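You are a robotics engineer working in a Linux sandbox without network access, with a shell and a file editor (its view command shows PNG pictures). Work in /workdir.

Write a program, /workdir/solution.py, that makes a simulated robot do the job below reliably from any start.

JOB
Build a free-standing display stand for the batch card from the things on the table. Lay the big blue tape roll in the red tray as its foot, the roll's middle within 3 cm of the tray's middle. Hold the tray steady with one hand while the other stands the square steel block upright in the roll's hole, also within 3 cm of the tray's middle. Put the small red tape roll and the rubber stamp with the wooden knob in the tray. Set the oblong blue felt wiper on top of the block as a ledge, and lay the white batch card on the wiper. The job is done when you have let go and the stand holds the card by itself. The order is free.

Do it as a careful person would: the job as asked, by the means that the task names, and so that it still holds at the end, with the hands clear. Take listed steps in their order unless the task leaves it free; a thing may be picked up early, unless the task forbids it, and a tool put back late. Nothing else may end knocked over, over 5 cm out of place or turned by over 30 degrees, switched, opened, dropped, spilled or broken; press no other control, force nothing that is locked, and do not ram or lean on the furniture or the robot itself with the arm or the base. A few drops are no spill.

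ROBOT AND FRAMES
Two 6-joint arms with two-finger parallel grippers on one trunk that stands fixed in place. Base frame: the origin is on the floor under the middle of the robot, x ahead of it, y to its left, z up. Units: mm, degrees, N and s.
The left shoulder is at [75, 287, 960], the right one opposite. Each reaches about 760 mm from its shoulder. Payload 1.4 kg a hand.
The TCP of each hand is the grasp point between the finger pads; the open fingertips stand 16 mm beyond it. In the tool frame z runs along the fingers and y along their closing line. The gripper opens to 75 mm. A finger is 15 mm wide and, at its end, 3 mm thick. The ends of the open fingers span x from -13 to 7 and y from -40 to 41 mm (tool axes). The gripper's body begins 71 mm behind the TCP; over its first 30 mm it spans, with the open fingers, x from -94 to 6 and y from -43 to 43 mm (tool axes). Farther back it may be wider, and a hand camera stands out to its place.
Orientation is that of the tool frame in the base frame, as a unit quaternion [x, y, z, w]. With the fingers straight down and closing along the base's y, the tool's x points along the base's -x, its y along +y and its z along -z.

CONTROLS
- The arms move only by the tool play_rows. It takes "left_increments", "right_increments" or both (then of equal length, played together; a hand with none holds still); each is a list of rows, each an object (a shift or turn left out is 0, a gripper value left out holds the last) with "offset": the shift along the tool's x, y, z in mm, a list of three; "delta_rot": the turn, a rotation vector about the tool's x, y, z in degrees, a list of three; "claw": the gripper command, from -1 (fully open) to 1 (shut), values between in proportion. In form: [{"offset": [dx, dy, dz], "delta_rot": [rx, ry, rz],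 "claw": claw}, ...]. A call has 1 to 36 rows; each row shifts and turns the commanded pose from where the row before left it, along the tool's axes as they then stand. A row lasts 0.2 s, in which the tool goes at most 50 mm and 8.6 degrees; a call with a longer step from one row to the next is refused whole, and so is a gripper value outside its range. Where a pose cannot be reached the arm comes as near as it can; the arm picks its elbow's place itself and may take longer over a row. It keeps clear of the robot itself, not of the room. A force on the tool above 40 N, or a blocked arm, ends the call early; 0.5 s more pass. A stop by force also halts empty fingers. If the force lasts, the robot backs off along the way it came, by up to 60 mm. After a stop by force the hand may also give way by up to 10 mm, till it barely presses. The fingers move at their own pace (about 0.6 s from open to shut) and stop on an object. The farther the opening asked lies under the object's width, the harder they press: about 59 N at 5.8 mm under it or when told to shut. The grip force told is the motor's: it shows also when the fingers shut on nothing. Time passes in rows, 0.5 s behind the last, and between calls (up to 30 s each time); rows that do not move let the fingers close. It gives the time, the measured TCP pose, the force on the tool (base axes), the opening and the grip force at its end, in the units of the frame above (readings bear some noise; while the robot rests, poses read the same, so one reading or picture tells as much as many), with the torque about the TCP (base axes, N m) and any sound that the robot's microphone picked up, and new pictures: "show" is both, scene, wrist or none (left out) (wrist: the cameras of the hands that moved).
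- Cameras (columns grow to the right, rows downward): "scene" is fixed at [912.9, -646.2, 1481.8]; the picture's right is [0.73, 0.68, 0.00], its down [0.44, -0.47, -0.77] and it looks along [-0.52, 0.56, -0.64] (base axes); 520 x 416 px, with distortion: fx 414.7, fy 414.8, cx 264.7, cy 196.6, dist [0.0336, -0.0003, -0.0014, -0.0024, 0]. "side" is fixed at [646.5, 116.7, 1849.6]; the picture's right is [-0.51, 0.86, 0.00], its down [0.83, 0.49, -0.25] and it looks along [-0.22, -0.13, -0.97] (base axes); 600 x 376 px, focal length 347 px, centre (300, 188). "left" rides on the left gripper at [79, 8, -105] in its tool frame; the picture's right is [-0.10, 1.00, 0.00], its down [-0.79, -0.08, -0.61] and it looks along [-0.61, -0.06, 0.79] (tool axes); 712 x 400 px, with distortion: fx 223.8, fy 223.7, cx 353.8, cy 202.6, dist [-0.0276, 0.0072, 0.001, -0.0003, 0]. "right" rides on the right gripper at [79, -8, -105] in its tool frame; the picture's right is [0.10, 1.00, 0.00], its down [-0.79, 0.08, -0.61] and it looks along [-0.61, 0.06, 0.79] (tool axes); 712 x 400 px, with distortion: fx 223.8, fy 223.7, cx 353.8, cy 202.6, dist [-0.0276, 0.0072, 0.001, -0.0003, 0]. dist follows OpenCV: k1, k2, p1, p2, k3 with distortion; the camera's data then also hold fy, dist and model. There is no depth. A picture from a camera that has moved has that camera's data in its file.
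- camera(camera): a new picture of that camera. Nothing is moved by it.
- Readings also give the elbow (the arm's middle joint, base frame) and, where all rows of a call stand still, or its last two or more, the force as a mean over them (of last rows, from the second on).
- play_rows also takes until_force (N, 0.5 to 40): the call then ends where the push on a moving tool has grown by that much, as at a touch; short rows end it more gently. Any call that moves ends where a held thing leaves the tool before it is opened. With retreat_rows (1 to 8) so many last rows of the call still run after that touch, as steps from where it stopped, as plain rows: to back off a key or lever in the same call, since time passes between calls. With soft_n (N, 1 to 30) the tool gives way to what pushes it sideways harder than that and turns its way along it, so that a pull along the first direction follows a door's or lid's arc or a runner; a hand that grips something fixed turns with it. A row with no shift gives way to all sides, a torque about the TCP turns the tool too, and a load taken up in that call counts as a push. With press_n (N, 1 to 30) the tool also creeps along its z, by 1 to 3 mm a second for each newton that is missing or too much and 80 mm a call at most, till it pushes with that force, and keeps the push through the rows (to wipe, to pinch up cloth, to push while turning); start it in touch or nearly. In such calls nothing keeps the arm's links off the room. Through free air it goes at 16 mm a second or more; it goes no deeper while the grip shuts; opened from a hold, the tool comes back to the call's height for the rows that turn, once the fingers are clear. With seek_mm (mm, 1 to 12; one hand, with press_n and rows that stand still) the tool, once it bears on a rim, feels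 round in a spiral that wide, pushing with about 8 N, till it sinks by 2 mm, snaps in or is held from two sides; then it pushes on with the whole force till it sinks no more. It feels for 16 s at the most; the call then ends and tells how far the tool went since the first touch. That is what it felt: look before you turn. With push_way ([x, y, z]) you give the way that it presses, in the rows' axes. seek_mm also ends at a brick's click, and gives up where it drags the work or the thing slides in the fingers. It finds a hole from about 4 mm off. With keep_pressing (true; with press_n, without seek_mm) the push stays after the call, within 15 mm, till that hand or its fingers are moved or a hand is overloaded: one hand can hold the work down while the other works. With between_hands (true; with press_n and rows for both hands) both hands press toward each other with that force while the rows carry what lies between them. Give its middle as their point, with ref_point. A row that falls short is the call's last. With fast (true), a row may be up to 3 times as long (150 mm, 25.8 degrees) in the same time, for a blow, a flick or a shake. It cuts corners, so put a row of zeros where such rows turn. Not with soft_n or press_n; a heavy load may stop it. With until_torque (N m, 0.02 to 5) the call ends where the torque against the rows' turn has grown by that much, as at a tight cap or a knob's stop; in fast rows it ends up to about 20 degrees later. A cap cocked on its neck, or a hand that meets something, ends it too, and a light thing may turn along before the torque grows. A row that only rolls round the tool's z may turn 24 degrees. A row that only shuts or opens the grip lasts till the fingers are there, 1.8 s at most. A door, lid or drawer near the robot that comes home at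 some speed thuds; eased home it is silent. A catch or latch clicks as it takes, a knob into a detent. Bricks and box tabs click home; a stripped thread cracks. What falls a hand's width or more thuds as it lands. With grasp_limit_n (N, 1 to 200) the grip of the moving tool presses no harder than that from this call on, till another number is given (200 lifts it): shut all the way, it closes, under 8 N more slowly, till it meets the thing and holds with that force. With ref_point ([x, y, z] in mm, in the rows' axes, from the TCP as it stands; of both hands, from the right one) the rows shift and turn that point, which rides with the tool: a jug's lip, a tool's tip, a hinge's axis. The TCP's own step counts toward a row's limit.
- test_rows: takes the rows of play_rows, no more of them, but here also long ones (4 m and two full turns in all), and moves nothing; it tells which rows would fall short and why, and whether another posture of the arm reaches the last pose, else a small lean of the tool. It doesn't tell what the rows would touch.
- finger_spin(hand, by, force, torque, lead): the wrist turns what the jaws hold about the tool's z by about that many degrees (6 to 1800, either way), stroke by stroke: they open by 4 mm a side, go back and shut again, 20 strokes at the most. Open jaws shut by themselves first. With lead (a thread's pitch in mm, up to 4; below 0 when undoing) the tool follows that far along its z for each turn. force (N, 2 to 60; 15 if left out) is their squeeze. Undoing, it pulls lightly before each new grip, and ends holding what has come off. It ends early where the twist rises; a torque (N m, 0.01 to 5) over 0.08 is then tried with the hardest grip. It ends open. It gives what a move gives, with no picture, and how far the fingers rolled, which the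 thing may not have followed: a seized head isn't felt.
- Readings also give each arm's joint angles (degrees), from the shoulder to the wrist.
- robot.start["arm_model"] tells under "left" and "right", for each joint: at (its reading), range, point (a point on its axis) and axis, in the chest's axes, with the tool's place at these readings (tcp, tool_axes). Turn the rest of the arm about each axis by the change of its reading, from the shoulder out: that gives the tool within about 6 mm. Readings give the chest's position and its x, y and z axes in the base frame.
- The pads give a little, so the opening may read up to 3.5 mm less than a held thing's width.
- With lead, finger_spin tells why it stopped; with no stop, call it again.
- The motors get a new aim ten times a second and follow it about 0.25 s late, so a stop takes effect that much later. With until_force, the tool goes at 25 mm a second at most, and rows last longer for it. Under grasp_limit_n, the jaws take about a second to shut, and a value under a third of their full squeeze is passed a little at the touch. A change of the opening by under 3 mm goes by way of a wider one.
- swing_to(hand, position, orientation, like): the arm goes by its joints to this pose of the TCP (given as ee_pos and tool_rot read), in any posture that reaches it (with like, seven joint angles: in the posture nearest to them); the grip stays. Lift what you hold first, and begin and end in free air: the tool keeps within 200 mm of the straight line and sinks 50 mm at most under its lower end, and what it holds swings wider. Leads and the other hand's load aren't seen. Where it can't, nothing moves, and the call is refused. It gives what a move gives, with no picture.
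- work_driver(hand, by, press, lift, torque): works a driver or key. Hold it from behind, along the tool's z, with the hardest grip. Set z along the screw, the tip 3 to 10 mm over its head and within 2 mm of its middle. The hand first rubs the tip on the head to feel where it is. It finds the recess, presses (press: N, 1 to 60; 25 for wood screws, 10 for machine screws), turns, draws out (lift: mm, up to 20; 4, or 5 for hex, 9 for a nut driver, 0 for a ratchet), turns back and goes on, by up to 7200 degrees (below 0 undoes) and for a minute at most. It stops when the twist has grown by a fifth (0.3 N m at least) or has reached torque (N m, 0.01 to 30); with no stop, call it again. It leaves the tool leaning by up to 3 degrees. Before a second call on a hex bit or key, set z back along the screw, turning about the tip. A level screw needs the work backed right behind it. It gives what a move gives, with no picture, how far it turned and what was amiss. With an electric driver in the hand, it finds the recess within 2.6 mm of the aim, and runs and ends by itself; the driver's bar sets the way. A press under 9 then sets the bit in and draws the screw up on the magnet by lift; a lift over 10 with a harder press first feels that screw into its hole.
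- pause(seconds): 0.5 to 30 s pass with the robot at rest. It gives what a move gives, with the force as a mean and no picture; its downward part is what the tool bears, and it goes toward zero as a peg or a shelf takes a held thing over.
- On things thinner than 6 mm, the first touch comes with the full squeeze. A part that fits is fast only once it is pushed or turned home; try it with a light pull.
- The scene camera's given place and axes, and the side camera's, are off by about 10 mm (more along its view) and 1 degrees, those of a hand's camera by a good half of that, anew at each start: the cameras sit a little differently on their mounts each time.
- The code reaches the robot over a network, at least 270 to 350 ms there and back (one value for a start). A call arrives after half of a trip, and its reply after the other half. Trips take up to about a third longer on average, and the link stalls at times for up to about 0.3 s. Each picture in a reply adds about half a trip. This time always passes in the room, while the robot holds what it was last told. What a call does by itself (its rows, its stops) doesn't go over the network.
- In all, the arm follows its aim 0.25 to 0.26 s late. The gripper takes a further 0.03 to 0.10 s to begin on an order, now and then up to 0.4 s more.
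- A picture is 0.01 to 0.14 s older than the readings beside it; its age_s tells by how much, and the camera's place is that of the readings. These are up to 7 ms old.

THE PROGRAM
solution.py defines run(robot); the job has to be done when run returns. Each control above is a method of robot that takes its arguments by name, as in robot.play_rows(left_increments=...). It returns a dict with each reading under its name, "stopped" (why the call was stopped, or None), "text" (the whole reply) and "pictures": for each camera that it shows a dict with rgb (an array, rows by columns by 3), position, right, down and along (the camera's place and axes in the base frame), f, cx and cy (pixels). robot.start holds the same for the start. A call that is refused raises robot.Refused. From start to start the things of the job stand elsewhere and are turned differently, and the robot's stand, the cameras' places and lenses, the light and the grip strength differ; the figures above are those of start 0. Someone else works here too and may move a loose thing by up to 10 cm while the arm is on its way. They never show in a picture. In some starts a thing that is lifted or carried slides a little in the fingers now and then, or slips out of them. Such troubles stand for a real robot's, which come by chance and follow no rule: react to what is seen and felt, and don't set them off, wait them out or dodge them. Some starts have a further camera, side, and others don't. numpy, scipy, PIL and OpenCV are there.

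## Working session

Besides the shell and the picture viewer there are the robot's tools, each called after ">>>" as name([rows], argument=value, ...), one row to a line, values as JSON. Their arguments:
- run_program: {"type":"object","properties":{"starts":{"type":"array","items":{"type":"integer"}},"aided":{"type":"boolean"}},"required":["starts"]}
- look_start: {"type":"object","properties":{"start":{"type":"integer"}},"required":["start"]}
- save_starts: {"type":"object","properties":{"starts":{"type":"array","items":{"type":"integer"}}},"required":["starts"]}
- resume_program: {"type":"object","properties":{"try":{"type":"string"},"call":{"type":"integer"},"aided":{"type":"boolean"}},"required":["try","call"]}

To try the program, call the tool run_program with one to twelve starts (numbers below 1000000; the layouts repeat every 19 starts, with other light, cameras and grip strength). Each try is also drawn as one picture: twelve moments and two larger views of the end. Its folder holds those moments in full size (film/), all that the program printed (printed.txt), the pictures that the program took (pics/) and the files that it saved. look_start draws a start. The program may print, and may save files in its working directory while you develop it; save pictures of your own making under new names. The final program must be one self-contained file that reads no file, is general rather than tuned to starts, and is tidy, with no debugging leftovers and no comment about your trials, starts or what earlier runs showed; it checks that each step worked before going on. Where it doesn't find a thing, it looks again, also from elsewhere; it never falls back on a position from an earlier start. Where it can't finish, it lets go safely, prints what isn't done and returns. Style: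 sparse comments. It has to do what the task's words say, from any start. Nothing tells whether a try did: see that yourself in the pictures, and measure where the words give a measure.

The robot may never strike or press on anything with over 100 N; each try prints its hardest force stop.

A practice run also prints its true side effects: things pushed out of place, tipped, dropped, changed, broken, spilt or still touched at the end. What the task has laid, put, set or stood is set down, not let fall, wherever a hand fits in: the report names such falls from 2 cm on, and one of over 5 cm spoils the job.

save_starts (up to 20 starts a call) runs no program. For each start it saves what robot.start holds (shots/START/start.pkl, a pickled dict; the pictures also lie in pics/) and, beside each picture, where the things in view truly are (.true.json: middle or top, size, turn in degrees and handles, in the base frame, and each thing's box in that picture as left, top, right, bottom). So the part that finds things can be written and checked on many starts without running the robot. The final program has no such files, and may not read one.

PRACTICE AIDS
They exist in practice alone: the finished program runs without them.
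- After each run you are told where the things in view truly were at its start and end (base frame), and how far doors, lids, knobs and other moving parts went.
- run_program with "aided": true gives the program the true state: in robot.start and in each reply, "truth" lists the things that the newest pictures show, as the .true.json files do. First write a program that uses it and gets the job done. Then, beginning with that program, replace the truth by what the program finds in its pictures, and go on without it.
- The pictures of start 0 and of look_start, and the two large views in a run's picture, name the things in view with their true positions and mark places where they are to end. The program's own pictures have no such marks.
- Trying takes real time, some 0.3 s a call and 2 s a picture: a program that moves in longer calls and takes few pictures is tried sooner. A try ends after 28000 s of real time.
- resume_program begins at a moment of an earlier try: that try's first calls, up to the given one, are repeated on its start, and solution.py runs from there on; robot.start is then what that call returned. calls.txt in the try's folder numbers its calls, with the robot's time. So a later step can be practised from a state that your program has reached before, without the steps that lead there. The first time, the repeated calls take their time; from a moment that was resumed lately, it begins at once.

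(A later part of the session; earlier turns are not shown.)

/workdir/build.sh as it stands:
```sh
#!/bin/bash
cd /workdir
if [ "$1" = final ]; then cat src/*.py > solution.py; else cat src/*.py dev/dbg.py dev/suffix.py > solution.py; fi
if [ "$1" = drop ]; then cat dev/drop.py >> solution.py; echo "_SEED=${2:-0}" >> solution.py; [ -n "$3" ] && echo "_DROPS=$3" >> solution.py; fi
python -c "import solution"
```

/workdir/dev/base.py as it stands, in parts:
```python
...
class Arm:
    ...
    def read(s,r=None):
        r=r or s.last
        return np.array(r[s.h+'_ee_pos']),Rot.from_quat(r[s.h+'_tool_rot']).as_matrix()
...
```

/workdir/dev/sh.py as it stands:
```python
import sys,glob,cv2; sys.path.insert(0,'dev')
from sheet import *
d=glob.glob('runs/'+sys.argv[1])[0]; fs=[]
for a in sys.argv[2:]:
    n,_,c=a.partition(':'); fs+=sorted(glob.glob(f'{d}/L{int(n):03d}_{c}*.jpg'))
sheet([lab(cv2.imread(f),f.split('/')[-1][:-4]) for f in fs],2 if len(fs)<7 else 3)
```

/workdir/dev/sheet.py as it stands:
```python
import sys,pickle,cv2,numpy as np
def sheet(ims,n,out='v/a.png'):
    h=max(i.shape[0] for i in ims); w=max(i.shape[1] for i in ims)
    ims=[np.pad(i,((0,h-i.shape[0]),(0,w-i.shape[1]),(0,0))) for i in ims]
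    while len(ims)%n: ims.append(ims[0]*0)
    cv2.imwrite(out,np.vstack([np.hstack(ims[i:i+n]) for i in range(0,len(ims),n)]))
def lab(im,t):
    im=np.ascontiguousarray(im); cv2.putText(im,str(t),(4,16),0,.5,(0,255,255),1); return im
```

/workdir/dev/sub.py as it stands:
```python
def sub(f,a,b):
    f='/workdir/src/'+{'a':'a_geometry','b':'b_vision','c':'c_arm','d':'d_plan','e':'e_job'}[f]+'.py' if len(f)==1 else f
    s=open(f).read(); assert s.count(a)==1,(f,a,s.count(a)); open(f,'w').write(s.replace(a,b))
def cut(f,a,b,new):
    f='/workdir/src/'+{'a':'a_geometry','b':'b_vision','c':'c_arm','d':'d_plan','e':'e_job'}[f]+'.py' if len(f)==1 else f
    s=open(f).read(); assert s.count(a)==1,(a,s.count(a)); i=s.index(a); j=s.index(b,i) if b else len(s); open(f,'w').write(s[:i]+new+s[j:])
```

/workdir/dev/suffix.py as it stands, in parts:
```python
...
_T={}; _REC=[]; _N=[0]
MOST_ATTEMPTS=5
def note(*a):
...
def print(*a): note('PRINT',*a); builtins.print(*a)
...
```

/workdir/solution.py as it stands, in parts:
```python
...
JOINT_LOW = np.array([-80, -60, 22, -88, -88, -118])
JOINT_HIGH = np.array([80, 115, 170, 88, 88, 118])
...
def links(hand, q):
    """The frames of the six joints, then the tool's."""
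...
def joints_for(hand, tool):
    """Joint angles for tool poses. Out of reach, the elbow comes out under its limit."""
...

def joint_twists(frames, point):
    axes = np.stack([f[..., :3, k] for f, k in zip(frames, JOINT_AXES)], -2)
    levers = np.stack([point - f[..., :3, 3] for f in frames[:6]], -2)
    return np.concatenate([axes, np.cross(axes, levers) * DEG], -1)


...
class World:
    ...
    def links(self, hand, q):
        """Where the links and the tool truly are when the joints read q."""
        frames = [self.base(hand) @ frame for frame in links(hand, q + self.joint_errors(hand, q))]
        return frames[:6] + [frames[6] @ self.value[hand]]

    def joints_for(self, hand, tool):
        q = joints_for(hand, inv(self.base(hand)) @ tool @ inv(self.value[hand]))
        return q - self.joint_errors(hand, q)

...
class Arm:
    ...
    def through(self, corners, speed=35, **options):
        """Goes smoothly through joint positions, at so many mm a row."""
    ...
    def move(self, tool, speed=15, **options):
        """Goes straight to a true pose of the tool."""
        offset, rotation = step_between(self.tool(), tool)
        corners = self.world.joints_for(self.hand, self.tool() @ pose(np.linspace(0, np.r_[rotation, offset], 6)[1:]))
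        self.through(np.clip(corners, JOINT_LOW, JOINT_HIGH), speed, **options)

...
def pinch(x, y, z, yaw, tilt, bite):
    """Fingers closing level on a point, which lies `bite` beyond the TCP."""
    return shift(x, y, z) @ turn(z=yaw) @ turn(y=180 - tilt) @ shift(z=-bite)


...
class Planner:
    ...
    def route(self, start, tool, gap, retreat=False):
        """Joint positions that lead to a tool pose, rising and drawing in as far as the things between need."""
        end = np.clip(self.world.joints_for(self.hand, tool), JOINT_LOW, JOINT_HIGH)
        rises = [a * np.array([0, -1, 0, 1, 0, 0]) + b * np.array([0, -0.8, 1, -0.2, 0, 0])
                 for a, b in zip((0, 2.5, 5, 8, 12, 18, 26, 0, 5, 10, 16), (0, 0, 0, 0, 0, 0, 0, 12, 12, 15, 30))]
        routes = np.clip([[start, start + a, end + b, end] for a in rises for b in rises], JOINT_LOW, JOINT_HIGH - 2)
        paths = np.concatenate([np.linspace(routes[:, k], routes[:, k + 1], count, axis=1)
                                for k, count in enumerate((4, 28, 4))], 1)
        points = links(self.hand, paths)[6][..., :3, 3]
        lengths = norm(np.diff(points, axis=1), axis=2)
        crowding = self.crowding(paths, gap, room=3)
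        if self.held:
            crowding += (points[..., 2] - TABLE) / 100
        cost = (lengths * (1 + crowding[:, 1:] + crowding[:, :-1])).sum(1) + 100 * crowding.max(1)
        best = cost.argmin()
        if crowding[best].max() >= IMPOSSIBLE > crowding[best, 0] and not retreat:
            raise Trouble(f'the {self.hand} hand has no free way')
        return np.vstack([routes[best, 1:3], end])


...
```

```bash
cd /workdir && sed -n '140,156p;268,300p' runs/020_start130/log.txt | cut -c1-200; ls runs/020_start130/film
```

```text
#66 t155.6 left swing pos [664 238 918] q [ -1  52  54  33 -23  22] lag [ 0.   0.4 -0.1  0.3  0.1  0.2] mm [ 1.1 -0.5  4.3] F [ -2   0 -15] gap 39.9 59.9
#67 t156.8 left swing pos [663 239 917] q [ -1  51  54  33 -22  23] lag [ -9.7  -7.2  19.  -19.8  31.9  20.1] mm [-3.  -1.7  0.2] F [ 19   1 -10] gap 39.9 59.7
#68 t157.8 left swing pos [664 240 916] q [ -2  51  55  32 -20  24] lag [ -9.1  -7.   18.5 -19.5  29.5  18.9] mm [-2.4 -0.5 -1.7] F [ -1   0 -12] gap 39.9 59.8
#69 t158.9 left swing pos [664 240 916] q [ -3  49  57  30 -16  26] lag [ -7.7  -5.4  15.9 -17.6  25.   16.6] mm [-2.3 -0.9 -0.1] F [ 16   0 -11] gap 39.9 60.1
#70 t160.0 left swing pos [664 240 915] q [ -5  48  62  27 -10  29] lag [ -6.1  -3.6  11.8 -14.1  19.7  13.7] mm [-2.6 -0.5 -1.9] F [ -2   0 -12] gap 39.9 59.9
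#71 t161.1 left swing pos [664 240 916] q [-7 46 65 23 -4 33] lag [ -4.3  -2.    8.1 -10.5  14.   10.1] mm [-2.3 -0.5 -1.1] F [18 -2 -9] gap 39.9 59.8
#72 t162.2 left swing pos [664 240 914] q [-8 45 68 20  1 36] lag [-2.6 -1.4  5.4 -7.4  8.6  6.6] mm [-1.9 -0.6 -3.3] F [10 -1 -8] gap 39.9 60.1
#73 t163.3 left swing pos [665 240 915] q [-10  44  71  17   5  40] lag [-1.3 -0.6  2.6 -4.   4.5  3.4] mm [-1.7 -0.7 -2.7] F [ 15  -2 -11] gap 39.9 59.7
#74 t164.3 left swing pos [665 240 916] q [-11  44  72  14   8  42] lag [-0.4 -0.2  0.9 -1.5  1.6  1.3] mm [-0.9 -0.9 -1.3] F [  9  -2 -11] gap 39.9 60.2
#75 t165.4 left swing pos [665 239 916] q [-11  44  72  14   9  42] lag [-0.1 -0.3  0.8 -1.3  0.5  0.6] mm [-1.  -0.6 -1.5] F [  6   0 -10] gap 39.9 60.0
PRINT DROP block [666. 273. 867.]
#76 t167.2 left 4 pos [ 699  241 1038] q [-11  38  70   2  12  45] lag [ 0.   6.3  2.2 11.6 -2.5 -2.2] mm [ 33.8   1.4 122.1] F [0 1 1] gap 74.8 0.0
#77 t169.1 left 3 pos [ 699  242 1038] q [-11  38  70   2  12  45] lag [ 0.   6.3  2.2 11.7 -2.9 -2.5] mm [ 33.9   2.6 122.8] F [0 0 0] gap 0.0 44.1
PRINT Trouble: let fall on purpose
>> free_hands []
>> free ['left']
#78 t174.5 left 21 pos [ 263  392 1004] q [ 23  -8 105  76  -4  24] lag [ 0.7 -0.   0.5 -0.6 -0.5  1. ] mm [-0.1 -2.2  2.1] F [3 0 1] gap 0.0 43.8
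#124 t379.6 left 24 pos [671 254 859] q [-4 63 41 40 -3  5] lag [ 0.   0.6 -1.5  0.1 -0.  -0.1] mm [-4.   0.2 -2.6] F [-7  0  0] gap 74.6 0.0
  L44 le:left  0.62/578/0 le:tray 0.77/391/1 le:blue  1.00/220/2 le:red r 0.95/517/0 le:block 0.62/278/0
     err blue (-4,-6,0|0) tray(-3,-7,-0|0) block(-1,-6,-1|-1) red r(-2,-5,0|0) stamp(-4,-6,-0|0) wiper(-4,-7,-0|-0) card(-2,-4,-0|-0) tub(-2,-4,0|0)
#126 t382.5 left 7 pos [692 252 831] q [-4 72 30 41 -4  5] lag [ 0.  -0.6  2.1 -1.3 -0.1 -0.2] mm [ 1.6 -0.2  4.5] F [3 0 2] gap 74.6 0.1
  L45 le:left  0.68/577/0 le:tray 0.89/366/0 le:red r 0.92/445/1 le:block 0.70/307/0
     err blue (-4,-6,0|0) tray(-2,-7,-0|0) block(-1,-6,-1|-1) red r(-2,-5,0|0) stamp(-4,-6,-0|0) wiper(-4,-7,-0|-0) card(-2,-4,-0|-0) tub(-2,-4,0|0)
#128 t384.8 left 4 pos [692 251 827] q [-4 72 31 40 -3  4] lag [ 0.1  0.  -0.1  0.4 -0.   0.3] mm [ 1.  -1.1  0.4] F [ 9  0 -1] gap 74.6 0.0
  L46 le:left  0.68/577/0 le:tray 0.95/358/0 le:red r 0.92/450/0 le:block 0.67/302/0
     err blue (-4,-6,0|0) tray(-2,-7,-0|0) block(-1,-6,-1|-1) red r(-2,-5,0|0) stamp(-4,-6,-0|0) wiper(-4,-7,-0|-0) card(-2,-4,-0|-0) tub(-2,-4,0|0)
  .. close_in [ 0.3 -0.4  1.  -0.  -0.1 -0.2] 0.4s
#130 t388.5 left 11 pos [693 251 789] q [-4 81 21 43 -3  4] lag [ 0.1  2.3  1.1  1.6 -0.5  0.1] mm [18.3 -1.2 33.8] F [ 2 -1  8] gap 74.5 0.0
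  L47 le:left  0.79/577/0 le:tray 0.91/278/0 le:red r 0.90/408/2 le:block 0.82/291/2
     err blue (-4,-6,0|0) tray(-2,-7,-0|0) block(-1,-6,-1|-1) red r(-2,-5,0|0) stamp(-4,-6,-0|0) wiper(-3,-7,-0|-0) card(-2,-4,-0|-0) tub(-2,-4,0|0)
#132 t391.8 left 9 pos [692 251 788] q [-4 83 17 46 -3  4] lag [ 0.   0.   5.3 -1.4 -0.4  0.1] mm [15.1  0.  30. ] F [ 1 -1  7] gap 74.5 0.0
  L48 le:left  0.79/577/0 le:tray 0.99/277/0 le:red r 0.90/416/1 le:block 0.83/290/0
     err blue (-4,-6,0|0) tray(-2,-7,-0|0) block(-1,-6,-1|-1) red r(-2,-5,0|0) stamp(-4,-6,-0|0) wiper(-4,-7,-0|-0) card(-2,-4,-0|-0) tub(-2,-4,0|0)
#134 t395.1 left 9 pos [695 253 789] q [-4 81 20 43 -3  4] lag [-0.1  1.4  2.   1.1 -0.1 -0.2] mm [16.6  0.9 28.8] F [-2  0  8] gap 74.6 0.0
  L49 le:left  0.78/577/0 le:tray 0.95/278/0 le:red r 0.90/401/2 le:block 0.79/291/2
     err blue (-4,-6,0|0) tray(-1,-7,-0|0) block(-0,-5,-1|-1) red r(-1,-5,0|0) stamp(-4,-6,-0|0) wiper(-3,-7,-0|-0) card(-2,-4,-0|-0) tub(-2,-4,0|0)
#136 t398.3 left 8 pos [693 253 789] q [-4 82 18 44 -3  5] lag [-0.   0.7  3.5 -0.3 -0.1 -0.1] mm [14.6 -0.4 28.2] F [ 2 -1  8] gap 74.5 0.1
  L50 le:left  0.81/577/0 le:tray 0.96/276/0 le:red r 0.90/408/0 le:block 0.81/290/0
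     err blue (-4,-6,0|0) tray(-1,-7,-0|0) block(-0,-5,-1|-1) red r(-1,-5,0|0) stamp(-4,-6,-0|0) wiper(-4,-7,-0|-0) card(-2,-4,-0|-0) tub(-2,-4,0|0)
#138 t401.3 left 8 pos [693 252 788] q [-4 79 25 41 -3  4] lag [ 0.2  3.6 -2.7  3.4 -0.1 -0.1] mm [14.2 -2.6 27.3] F [-12   0   8] gap 74.5 0.0
  L51 le:left  0.80/577/0 le:tray 0.95/276/0 le:red r 0.90/408/0 le:block 0.81/289/0
     err blue (-4,-6,0|0) tray(-1,-7,-0|0) block(-0,-5,-1|-1) red r(-1,-5,0|0) stamp(-4,-6,-0|0) wiper(-4,-7,-0|-0) card(-2,-4,-0|-0) tub(-2,-4,0|0)
PRINT Trouble: the left hand does not get to its place
>> free_hands []
>> free ['left']
>> let_go ['left']
#140 t403.4 left 3 pos [693 252 788] q [-4 79 24 41 -3  4] lag [ 0.   0.2 -0.2  0.   0.  -0.1] mm [-0.2 -0.4  0.6] F [-11   0   8] gap 74.5 0.1
#141 t406.6 left 12 pos [659 255 832] q [-4 64 43 40 -3  5] lag [-0.  -0.8 -1.  -1.3  0.3 -0.1] mm [-10.8   0.4 -16.7] F [-2  0 -3] gap 74.6 0.1
#142 t412.1 left 21 pos [ 262  392 1000] q [ 24  -8 106  75  -5  24] lag [-0.1 -0.  -0.2  0.3  0.5  0.1] mm [ 0.9 -1.1 -1.2] F [2 0 2] gap 74.6 0.0
>> free ['right']
00_0s.png
01_32s.png
02_93s.png
03_118s.png
04_150s.png
05_217s.png
06_315s.png
07_454s.png
08_529s.png
09_601s.png
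10_761s.png
11_775s.png
```

```bash
cd /workdir && python dev/sh.py 020_start130 44:l 46:l 47:l 51:l
```

```text
(no output)
```

View /workdir/v/a.png

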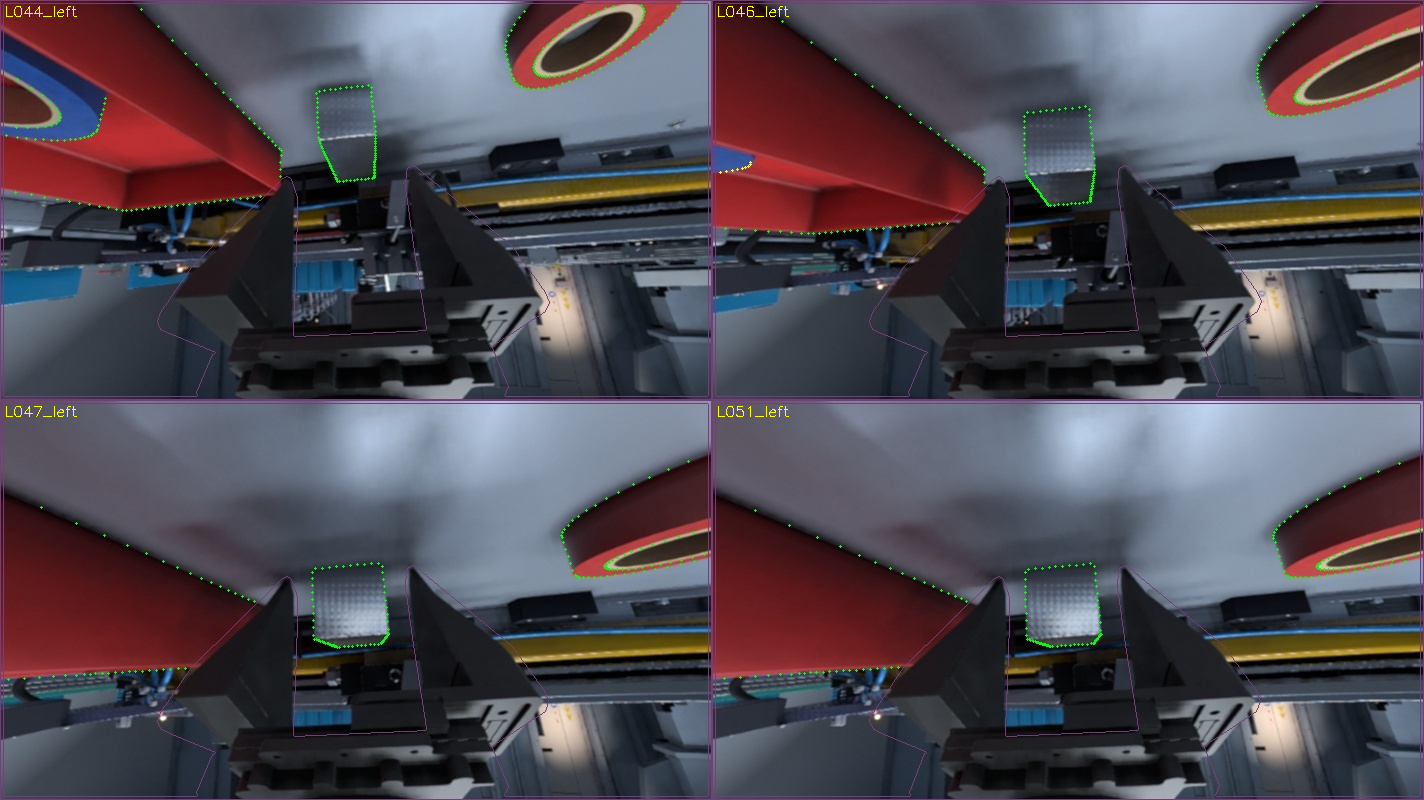

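```bash
cd /workdir && sed -n '156,268p' runs/020_start130/log.txt | grep -v "^     err\|^  L" | cut -c1-130 | head -80
```

```text
#78 t174.5 left 21 pos [ 263  392 1004] q [ 23  -8 105  76  -4  24] lag [ 0.7 -0.   0.5 -0.6 -0.5  1. ] mm [-0.1 -2.2  2.1] F [3 0
#79 t175.6 left swing pos [ 261  393 1002] q [ 24  -8 106  76  -5  24] lag [ 0.1 -0.   0.1 -0.6 -0.1  0.5] mm [-2.  -1.4  0.4] F [
>> free ['right']
>> let_go ['right']
#80 t177.4 right 3 pos [411  34 821] q [ 37  37  98  15  28 -39] lag [ 0.1 -0.   0.1 -0.2 -0.   0.1] mm [ 0.3 -0.4  0. ] F [-2 -1 
#81 t180.7 right 12 pos [408  10 875] q [ 35  29  97  26  29 -41] lag [-0.2 -0.9 -0.   0.2  0.7 -0.3] mm [-0.7 -0.6 -7.8] F [ 0  1
#82 t181.8 right swing pos [409  10 881] q [ 35  28  96  27  29 -41] lag [-0.1 -0.4  0.5 -0.6  0.3 -0.1] mm [-0.5 -0.2 -1.9] F [-2
#83 t187.7 right 24 pos [ 259 -391 1010] q [-22 -11 107  74   2 -20] lag [-0.1  0.2 -0.4  0.1  0.  -0. ] mm [-1.   0.7 -0.9] F [2 
>> free ['left']
>> build []
>> survey []
#84 t192.3 left 17 pos [363 142 991] q [-27  18  80  74   1 -10] lag [-0.1  0.4 -1.2  1.2  0.2  0.2] mm [ 0.1 -0.3 -2.9] F [-3  3 
#86 t196.8 left 13 pos [422 296 980] q [-1 21 79 71  0  1] lag [ 0.1 -0.1  0.4  0.3 -0.1 -0.2] mm [2.9 0.1 1. ] F [-2 -1 -1] gap 7
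#88 t201.0 left 12 pos [360 429 983] q [22 16 85 73 -3 19] lag [ 0.1 -0.5  0.2 -0.2 -0.2 -0. ] mm [ 0.3  0.2 -1.8] F [4 1 0] gap 7
#90 t204.1 left 7 pos [ 261  397 1002] q [ 24  -7 106  76  -4  25] lag [-0.1 -0.3 -0.   0.  -0.1 -0.1] mm [-0.2  0.8 -1. ] F [2 1 
#91 t208.7 right 17 pos [ 362 -123 1001] q [30 17 79 73 -4 17] lag [ 0.2  0.1  0.2 -0.2  0.1  0.1] mm [ 0.9 -1.2  1.4] F [-4 -2 -3
#93 t213.2 right 13 pos [ 421 -284  980] q [ 3 18 83 67 -2  4] lag [-0.   0.1 -1.   0.7 -0.1 -0.1] mm [-1.   0.4 -3.5] F [1 2 2] g
#95 t217.5 right 12 pos [ 357 -426  992] q [-22  12  88  71   1 -15] lag [ 0.  -0.1  0.6 -0.9  0.   0.1] mm [-1.4  0.1  2.2] F [3 
#97 t220.9 right 7 pos [ 262 -394 1011] q [-22 -10 106  75   2 -21] lag [-0.2 -0.6  0.6 -0.2 -0.  -0.3] mm [2.  0.2 0.4] F [ 2 -1 
FIND tray was 3.78 [] 0.1s
FIND blue roll was 3.99 [] 0.1s
FIND red roll was 2.87 [] 0.1s
FIND wiper was 2.09 [] 0.1s
FIND stamp was 1.24 [] 0.1s
FIND machine was -0.61 [(0.98, [759, -393, 783], 2), (0.92, [759, -393, 784], 2), (0.9, [757, -393, 780], 0), (0.86, [763, -398, 7
FIND card was 4.35 [] 0.1s
FIND block new [(0.36, [775, 233, 799], 92), (0.03, [850, 306, 803], 89), (0.01, [829, 309, 824], 90), (0.0, [829, 309, 824], 91)]
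>> inspect []
  .. best ('left', None, 3.9, 'tilt 65', [2, 40, 76, 2, -2, 2]) 0.0s
#99 t256.8 left 23 pos [688 314 954] q [ 2 40 76  2 -2  2] lag [-0.   0.  -0.4  0.1 -0.   0.2] mm [-1.2 -0.1 -2.5] F [-6  1  0] ga
#101 t262.6 left 20 pos [ 263  394 1005] q [ 24  -7 105  76  -5  25] lag [ 0.1 -0.1  0.4 -0.2  0.1  0.4] mm [ 0.9 -0.7  1.3] F [2 
  .. best ('right', None, 100.0, 'tilt 55', [35, 73, 12, 40, 11, -7]) 0.0s
FIND block new [(0.36, [775, 233, 799], 92), (0.03, [850, 306, 803], 89), (0.02, [832, 462, 804], 91), (0.0, [860, 389, 800], 72)]
PRINT Trouble: not found: block
>> free_hands []
>> free ['left']
>> free ['right']
>> free ['left']
>> build []
>> survey []
#102 t297.1 left 18 pos [436 140 998] q [-23  38  49  86   1  -6] lag [-0.1  0.5 -0.2 -0.3  0.  -0.1] mm [-2.1  1.3  2.7] F [-4  2
#104 t301.5 left 13 pos [497 293 981] q [-1 43 45 83  0  1] lag [-0.1 -0.   0.1  0.6 -0.  -0.2] mm [2.8 0.5 0.1] F [-1  0  0] gap 
#106 t305.7 left 12 pos [434 428 984] q [18 32 62 79 -2 14] lag [-0.   0.4 -1.3  1.  -0.2  0.1] mm [-0.4  0.4 -2.8] F [4 2 1] gap 
#108 t309.6 left 10 pos [ 261  394 1004] q [ 24  -8 106  76  -4  24] lag [ 0.3  0.  -0.1  0.1  0.   0.5] mm [ 0.4 -1.8 -0.6] F [3 
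#109 t314.6 right 19 pos [ 436 -121  999] q [25 36 52 82 -3 12] lag [ 0.1 -0.7  1.3 -1.  -0.  -0. ] mm [ 0.4 -0.1  1. ] F [-5 -3 -
#111 t319.0 right 13 pos [ 495 -282  979] q [ 3 38 54 77 -2  4] lag [ 0.1 -0.1 -0.9  0.5 -0.   0.1] mm [-0.7 -0.8 -4.7] F [-7  1 -
#113 t323.2 right 12 pos [ 434 -424  990] q [-17  28  66  75   0 -11] lag [ 0.1  0.1  0.   0.1 -0.1  0.3] mm [ 0.3 -0.7  0.8] F [4
#115 t327.1 right 10 pos [ 258 -392 1010] q [-23 -11 107  75   2 -21] lag [-0.1  0.3 -0.2 -0.2 -0.1 -0.1] mm [-1.5  1.3  0. ] F [4
FIND tray was 2.89 [] 0.1s
FIND blue roll was 5.05 [] 0.1s
FIND red roll was 3.51 [] 0.1s
FIND wiper was 1.97 [] 0.1s
FIND stamp was 1.16 [] 0.1s
FIND machine was 1.01 [] 0.0s
FIND card was 4.26 [] 0.1s
FIND block new [(0.37, [767, 234, 798], 90), (0.29, [767, 234, 798], 90), (-0.04, [847, 381, 804], 70), (-0.06, [818, 425, 830], 9
  .. best ('left', 'block', 29.8, 'tilt 50', [-7, 65, 55, 47, -49, -109]) 0.1s
  .. best ('right', 'tray', 0.7, 'tilt 25', [41, 43, 82, 36, 16, -40]) 0.1s
  .. best ('right', 'block', 100.0, 'tilt 51', [34, 57, 61, 10, 8, -6]) 0.0s
  .. best ('left', 'tray', 100.0, 'tilt 20', [-14, 48, 74, 41, 3, -8]) 0.1s
  .. best ('left', 'block', 27.4, 'tilt 40', [33, 58, 68, 50, -40, -98]) 1.0s
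  .. best ('right', 'block', 100.0, 'tilt 25', [21, 48, 67, 39, 3, -7]) 0.8s
>> transfer ['block', 'blue roll']
  .. best ('left', 'block', 29.8, 'tilt 50', [-7, 65, 55, 47, -49, -109]) 0.1s
  .. best ('right', 'tray', 0.7, 'tilt 25', [41, 43, 82, 36, 16, -40]) 0.1s
  .. best ('right', 'block', 100.0, 'tilt 51', [34, 57, 61, 10, 8, -6]) 0.0s
  .. best ('left', 'tray', 100.0, 'tilt 20', [-14, 48, 74, 41, 3, -8]) 0.1s
>> grasp ['right', 'tray']
#117 t364.0 right 28 pos [410  15 889] q [ 40  36  78  47  16 -41] lag [ 0.2  0.2 -0.5  0.3 -0.1  0.2] mm [ 0.2 -2.  -0.8] F [-5 -
#119 t366.9 right 7 pos [412  28 854] q [ 41  40  79  41  16 -40] lag [ 0.  -0.1  0.6 -0.4 -0.  -0.2] mm [0.9 0.9 1.7] F [0 0 1] g
  .. close_in [-1.9 -1.2 -0.5 -0.1  0.1  0.2] 0.2s
#121 t369.8 right 7 pos [412  34 823] q [ 41  43  81  36  16 -40] lag [ 0.1  0.2 -0.  -0.2 -0.   0.3] mm [ 0.4 -0.7  1.1] F [1 0 2
  .. close_in [-0.1 -1.1 -1.2 -0.1  0.3 -0.2] 0.2s
#123 t373.6 right 3 pos [411  34 822] q [ 41  43  81  36  16 -40] lag [-0.1  0.  -0.1  0.   0.1 -0.2] mm [-0.9  0.4 -0.2] F [-4 -4
>> pick ['left', 'block']
>> grasp ['left', 'block']
#124 t379.6 left 24 pos [671 254 859] q [-4 63 41 40 -3  5] lag [ 0.   0.6 -1.5  0.1 -0.  -0.1] mm [-4.   0.2 -2.6] F [-7  0  0] g
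```

```bash
cd /workdir && python - <<'E'
import cv2,glob,numpy as np
fs=sorted(glob.glob('runs/020_start130/film/*.png'))
ims=[cv2.imread(f) for f in fs]
print(ims[0].shape)
cr=[cv2.resize(i[20:240,330:520],None,fx=2,fy=2,interpolation=cv2.INTER_CUBIC) for i in ims]
for c,f in zip(cr,fs): cv2.putText(c,f.split('/')[-1],(5,15),0,0.5,(0,255,255),1)
cv2.imwrite('v/a.png',np.vstack([np.hstack(cr[k:k+4]) for k in (0,4,8)]))
E
```

```text
(400, 640, 3)
```

View /workdir/v/a.png

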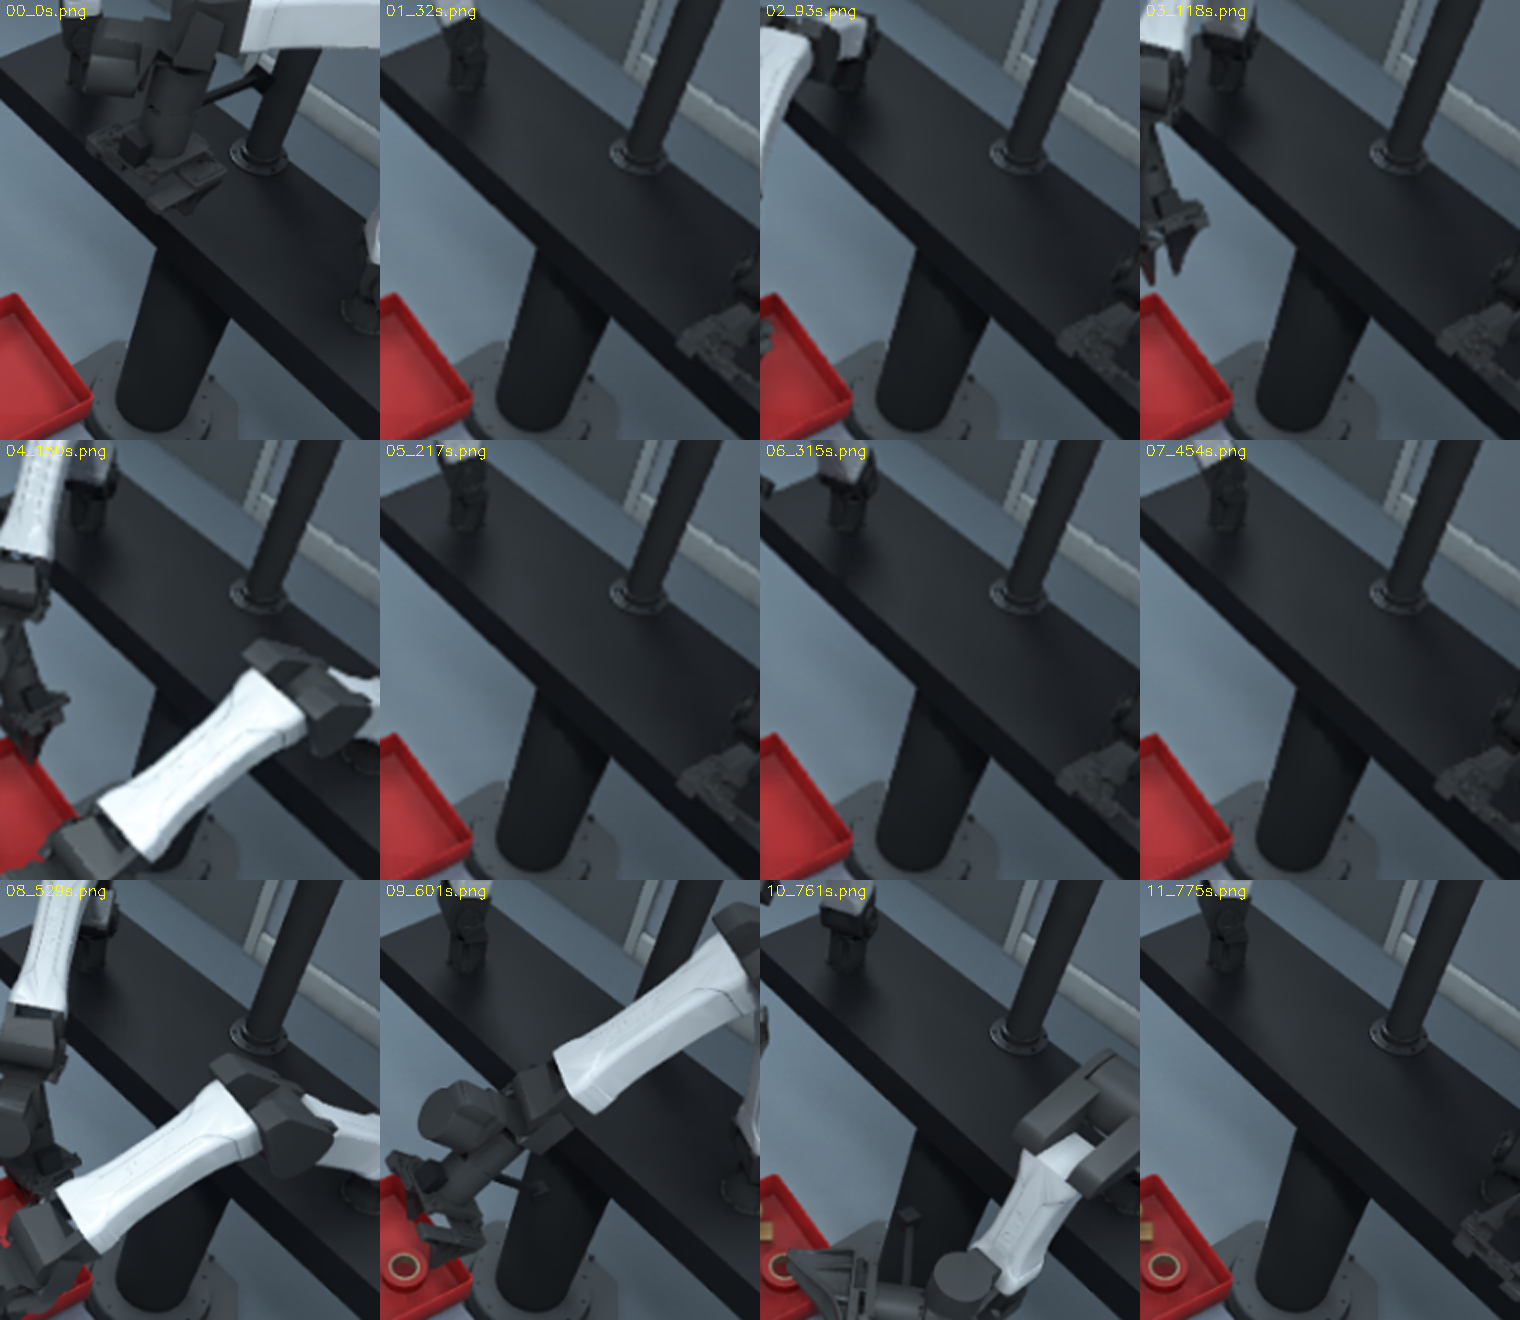

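```bash
cd /workdir && grep -n "^  L[0-9]* \|>> survey" runs/020_start130/log.txt | grep -A3 survey | cut -c1-40 | tr '\n' ';'; sed -n '340,470p' runs/020_start130/log.txt | grep "left .*pos\|>> " | cut -c1-100 | awk 'NR%2==1' | head -50
```

```text
11:>> survey [];13:  L2 le:left  0.80/579/0 le:tray 0.87;16:  L3 le:left  0.78/579/0 le:tray 0.86;19:  L4 le:left  0.78/579/0 le:tray 0.87;--;166:>> survey [];168:  L26 le:left  0.82/578/0 le:tray 0.;171:  L27 le:left  0.72/578/0 le:tray 0.;174:  L28 le:left  0.90/578/0 le:tray 0.;--;211:>> survey [];213:  L34 le:left  0.77/578/0 le:tray 0.;216:  L35 le:left  0.74/578/0 le:tray 0.;219:  L36 le:left  0.80/578/0 le:tray 0.;--;307:>> survey [];309:  L52 le:left  0.83/577/0 le:tray 0.;312:  L53 le:left  0.78/577/0 le:tray 0.;315:  L54 le:left  0.78/577/0 le:tray 0.;>> transfer ['block', 'blue roll']
>> pick ['left', 'block']
#168 t484.2 left 24 pos [691 254 850] q [-4 57 60 17 -4  4] lag [ 0.  -0.1 -0.2  0.2 -0.1  0.1] mm [
#172 t490.0 left 7 pos [721 247 789] q [-4 72 44 17 -4  4] lag [-0.  -0.1  0.3 -0.1 -0.1  0. ] mm [0
#175 t493.6 left swing pos [723 247 789] q [-4 73 43 17 -4  4] lag [-0.  -0.3  0.6  0.1  0.   0.1] m
#177 t495.7 left swing pos [725 246 791] q [-4 73 42 17 -4  4] lag [ 0.1 -0.6  1.4 -0.1  0.1  0.1] m
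#179 t497.9 left swing pos [723 247 794] q [-4 73 42 18 -4  4] lag [ 0.1 -2.6 -1.7  4.4  0.2  0.1] m
#181 t500.1 left swing pos [720 246 822] q [-4 70 41 23 -4  3] lag [ 0.1  0.1 -0.3 -0.2  0.2  0.2] m
#183 t502.3 left swing pos [720 246 823] q [-4 70 41 23 -4  3] lag [  -6.4   -8.1    6.3   34.1  -33
#185 t504.4 left swing pos [717 246 852] q [-4 66 42 25 -4  3] lag [  -6.4   -4.6    5.7   31.8  -33
#187 t506.6 left swing pos [701 232 861] q [-4 64 42 30 -6 -3] lag [  -6.2   -2.8    6.1   26.5  -31
#189 t508.8 left swing pos [678 202 861] q [ -5  63  43  35 -10 -18] lag [ -5.2  -1.5   4.6  22.1 -2
#191 t511.0 left swing pos [656 168 877] q [ -6  61  44  40 -15 -35] lag [ -4.2   0.7   3.8  17.  -2
#193 t513.4 left swing pos [630 135 895] q [ -7  59  45  45 -21 -55] lag [ -3.2   2.6   2.5  11.3 -1
#195 t515.6 left swing pos [606 109 909] q [ -8  58  45  53 -26 -74] lag [ -2.1   3.5   2.4   3.7 -1
#197 t517.8 left swing pos [590  88 933] q [ -9  56  47  58 -31 -93] lag [ -1.1   6.    0.8  -1.3  -
#199 t520.0 left swing pos [577  76 948] q [ -10   54   48   62  -36 -108] lag [-0.4  7.8 -0.9 -5.3 
#201 t522.3 left swing pos [581  68 932] q [ -10   57   48   62  -38 -115] lag [ 0.1  5.   0.  -5.2 
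#203 t524.4 left swing pos [589  67 893] q [ -10   61   48   57  -38 -115] lag [ 0.1  0.6 -0.4 -0.6 
#206 t527.1 left swing pos [590  68 888] q [ -10   62   48   57  -38 -115] lag [ 0.6 -0.4  4.  -3.7 
#211 t531.3 left swing pos [590  74 871] q [ -10   61   53   52  -39 -114] lag [ 0.2  1.7  1.3 -2.3 
#216 t535.4 left swing pos [589  76 848] q [  -9   63   55   48  -39 -114] lag [-0.2  0.1  1.  -1.3 
#218 t537.5 left swing pos [589  75 845] q [  -9   63   56   48  -38 -114] lag [-0.1  0.2  0.5 -0.7 
#220 t539.6 left swing pos [589  77 840] q [ -10   63   56   48  -36 -114] lag [ 0.3  0.4  0.2 -0.7 
>> let_go ['left']
#223 t545.5 left 12 pos [584  97 898] q [  -7   58   54   57  -38 -112] lag [ 0.   0.1 -0.9  0.7 -0.
>> transfer ['red roll', 'tray']
>> grasp ['left', 'red roll']
#231 t569.6 left 7 pos [650 388 824] q [10 58 60 26 -6  9] lag [-0.1 -0.3  0.5 -0.5  0.  -0.2] mm [-
#235 t575.3 left 3 pos [662 385 794] q [ 9 63 56 24 -6  8] lag [ 0.   0.   0.   0.2 -0.1  0.1] mm [0
#237 t579.2 left 9 pos [664 385 828] q [ 9 62 51 31 -6  8] lag [ 0.1 -0.7  1.3 -0.6 -0.1  0.2] mm [ 
#239 t586.7 left 28 pos [471 122 843] q [-25  25 111   8   5  -6] lag [-0.2  0.2 -0.5 -0.   0.3 -0.1
```

```bash
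cd /workdir && python dev/sh.py 020_start130 4:l 28:l 36:l 54:l
```

```text
(no output)
```

View /workdir/v/a.png

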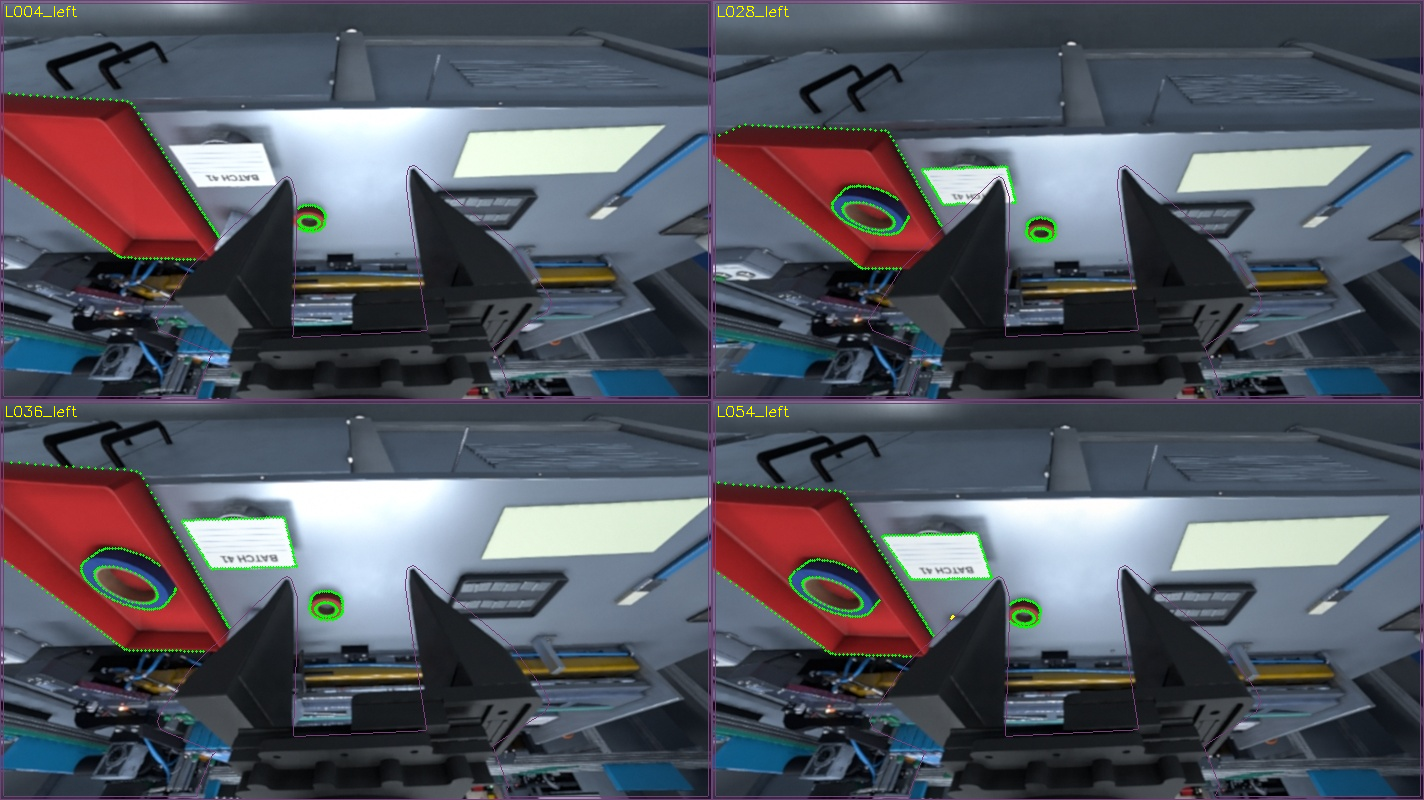

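```bash
cd /workdir && sed -n '340,480p' runs/020_start130/log.txt | grep "^  L\|>> " | cut -c1-24 | tr '\n' ';'; python dev/sh.py 020_start130 22:l 63:l 66:l 73:l
```

```text
>> transfer ['block', 'b;>> grasp ['right', 'tray;  L59 ri:tray 0.71/689/1;  L60 ri:tray 0.73/624/0;  L61 ri:tray 0.75/535/0;>> pick ['left', 'block';>> grasp ['left', 'block;  L62 le:left  0.71/577/;  L63 le:left  0.64/577/;  L64 le:left  0.66/577/;  L65 le:tray 0.88/400/0;>> set_down ['left', 'bl;  L66 le:tray 0.87/778/4;  L67 le:tray 0.84/772/3;  L68 sc:tray 1.00/303/0;  L69 le:tray 0.72/757/0;  L70 sc:tray 0.99/268/0;>> let_go ['left'];  L71 sc:tray 0.95/255/0;>> let_go ['right'];>> transfer ['red roll',;>> pick ['left', 'red ro;>> grasp ['left', 'red r;  L72 le:left  0.64/578/;  L73 le:left  0.71/577/;  L74 le:left  0.72/578/;  L75 le:tray 0.82/284/0;>> set_down ['left', 're;  L76 le:tray 0.82/525/4;  L77 le:tray 0.71/527/0;  L78 le:tray 0.83/520/2;>> let_go ['left'];
```

View /workdir/v/a.png

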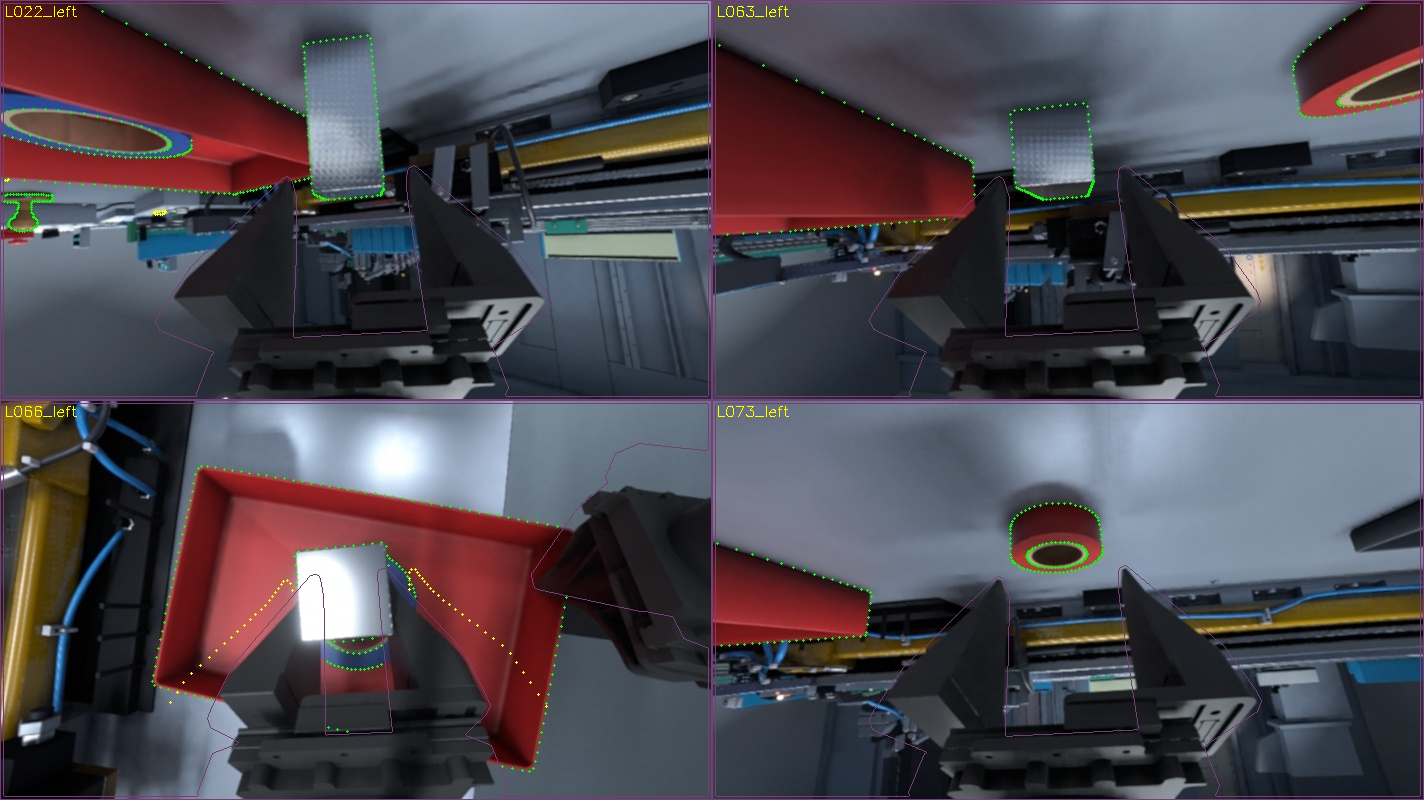

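```bash
cd /workdir && python - <<'E'
exec(open('dev/sub.py').read())
sub('a','''def joint_twists(frames, point):''','''def within_range(q):
    """The joints within their limits; an elbow that is too straight bends without lowering the hand."""
    lack = np.maximum(JOINT_LOW[2] - q[..., 2:3], 0)
    return np.clip(q + lack * [0, -0.49, 1, -0.51, 0, 0], JOINT_LOW, JOINT_HIGH)


def joint_twists(frames, point):''')
sub('c','self.through(np.clip(corners, JOINT_LOW, JOINT_HIGH), speed, **options)','self.through(within_range(corners), speed, **options)')
sub('d','end = np.clip(self.world.joints_for(self.hand, tool), JOINT_LOW, JOINT_HIGH)','end = within_range(self.world.joints_for(self.hand, tool))')
sub('dev/suffix.py','MOST_ATTEMPTS=5','MOST_ATTEMPTS=7')
E
./build.sh && python - <<'E'
from solution import *
for x in (740,760,780,800):
    t=pinch(x,250,800,0,35,0); q=joints_for('left',t)
    print(q.round(1), links('left',np.clip(q,JOINT_LOW,JOINT_HIGH))[6][:3,3].round(), links('left',within_range(q))[6][:3,3].round())
E
```

```text
[-4.6 83.7 13.8 47.7  2.6 -3.8] [662. 256. 746.] [692. 254. 795.]
[-4.5 83.9 13.8 47.4  2.6 -3.7] [662. 258. 744.] [692. 255. 793.]
[-4.3 84.1 13.8 47.2  2.5 -3.5] [662. 259. 743.] [692. 257. 791.]
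[-4.2 84.3 13.8 47.   2.4 -3.4] [662. 260. 741.] [692. 258. 789.]
```

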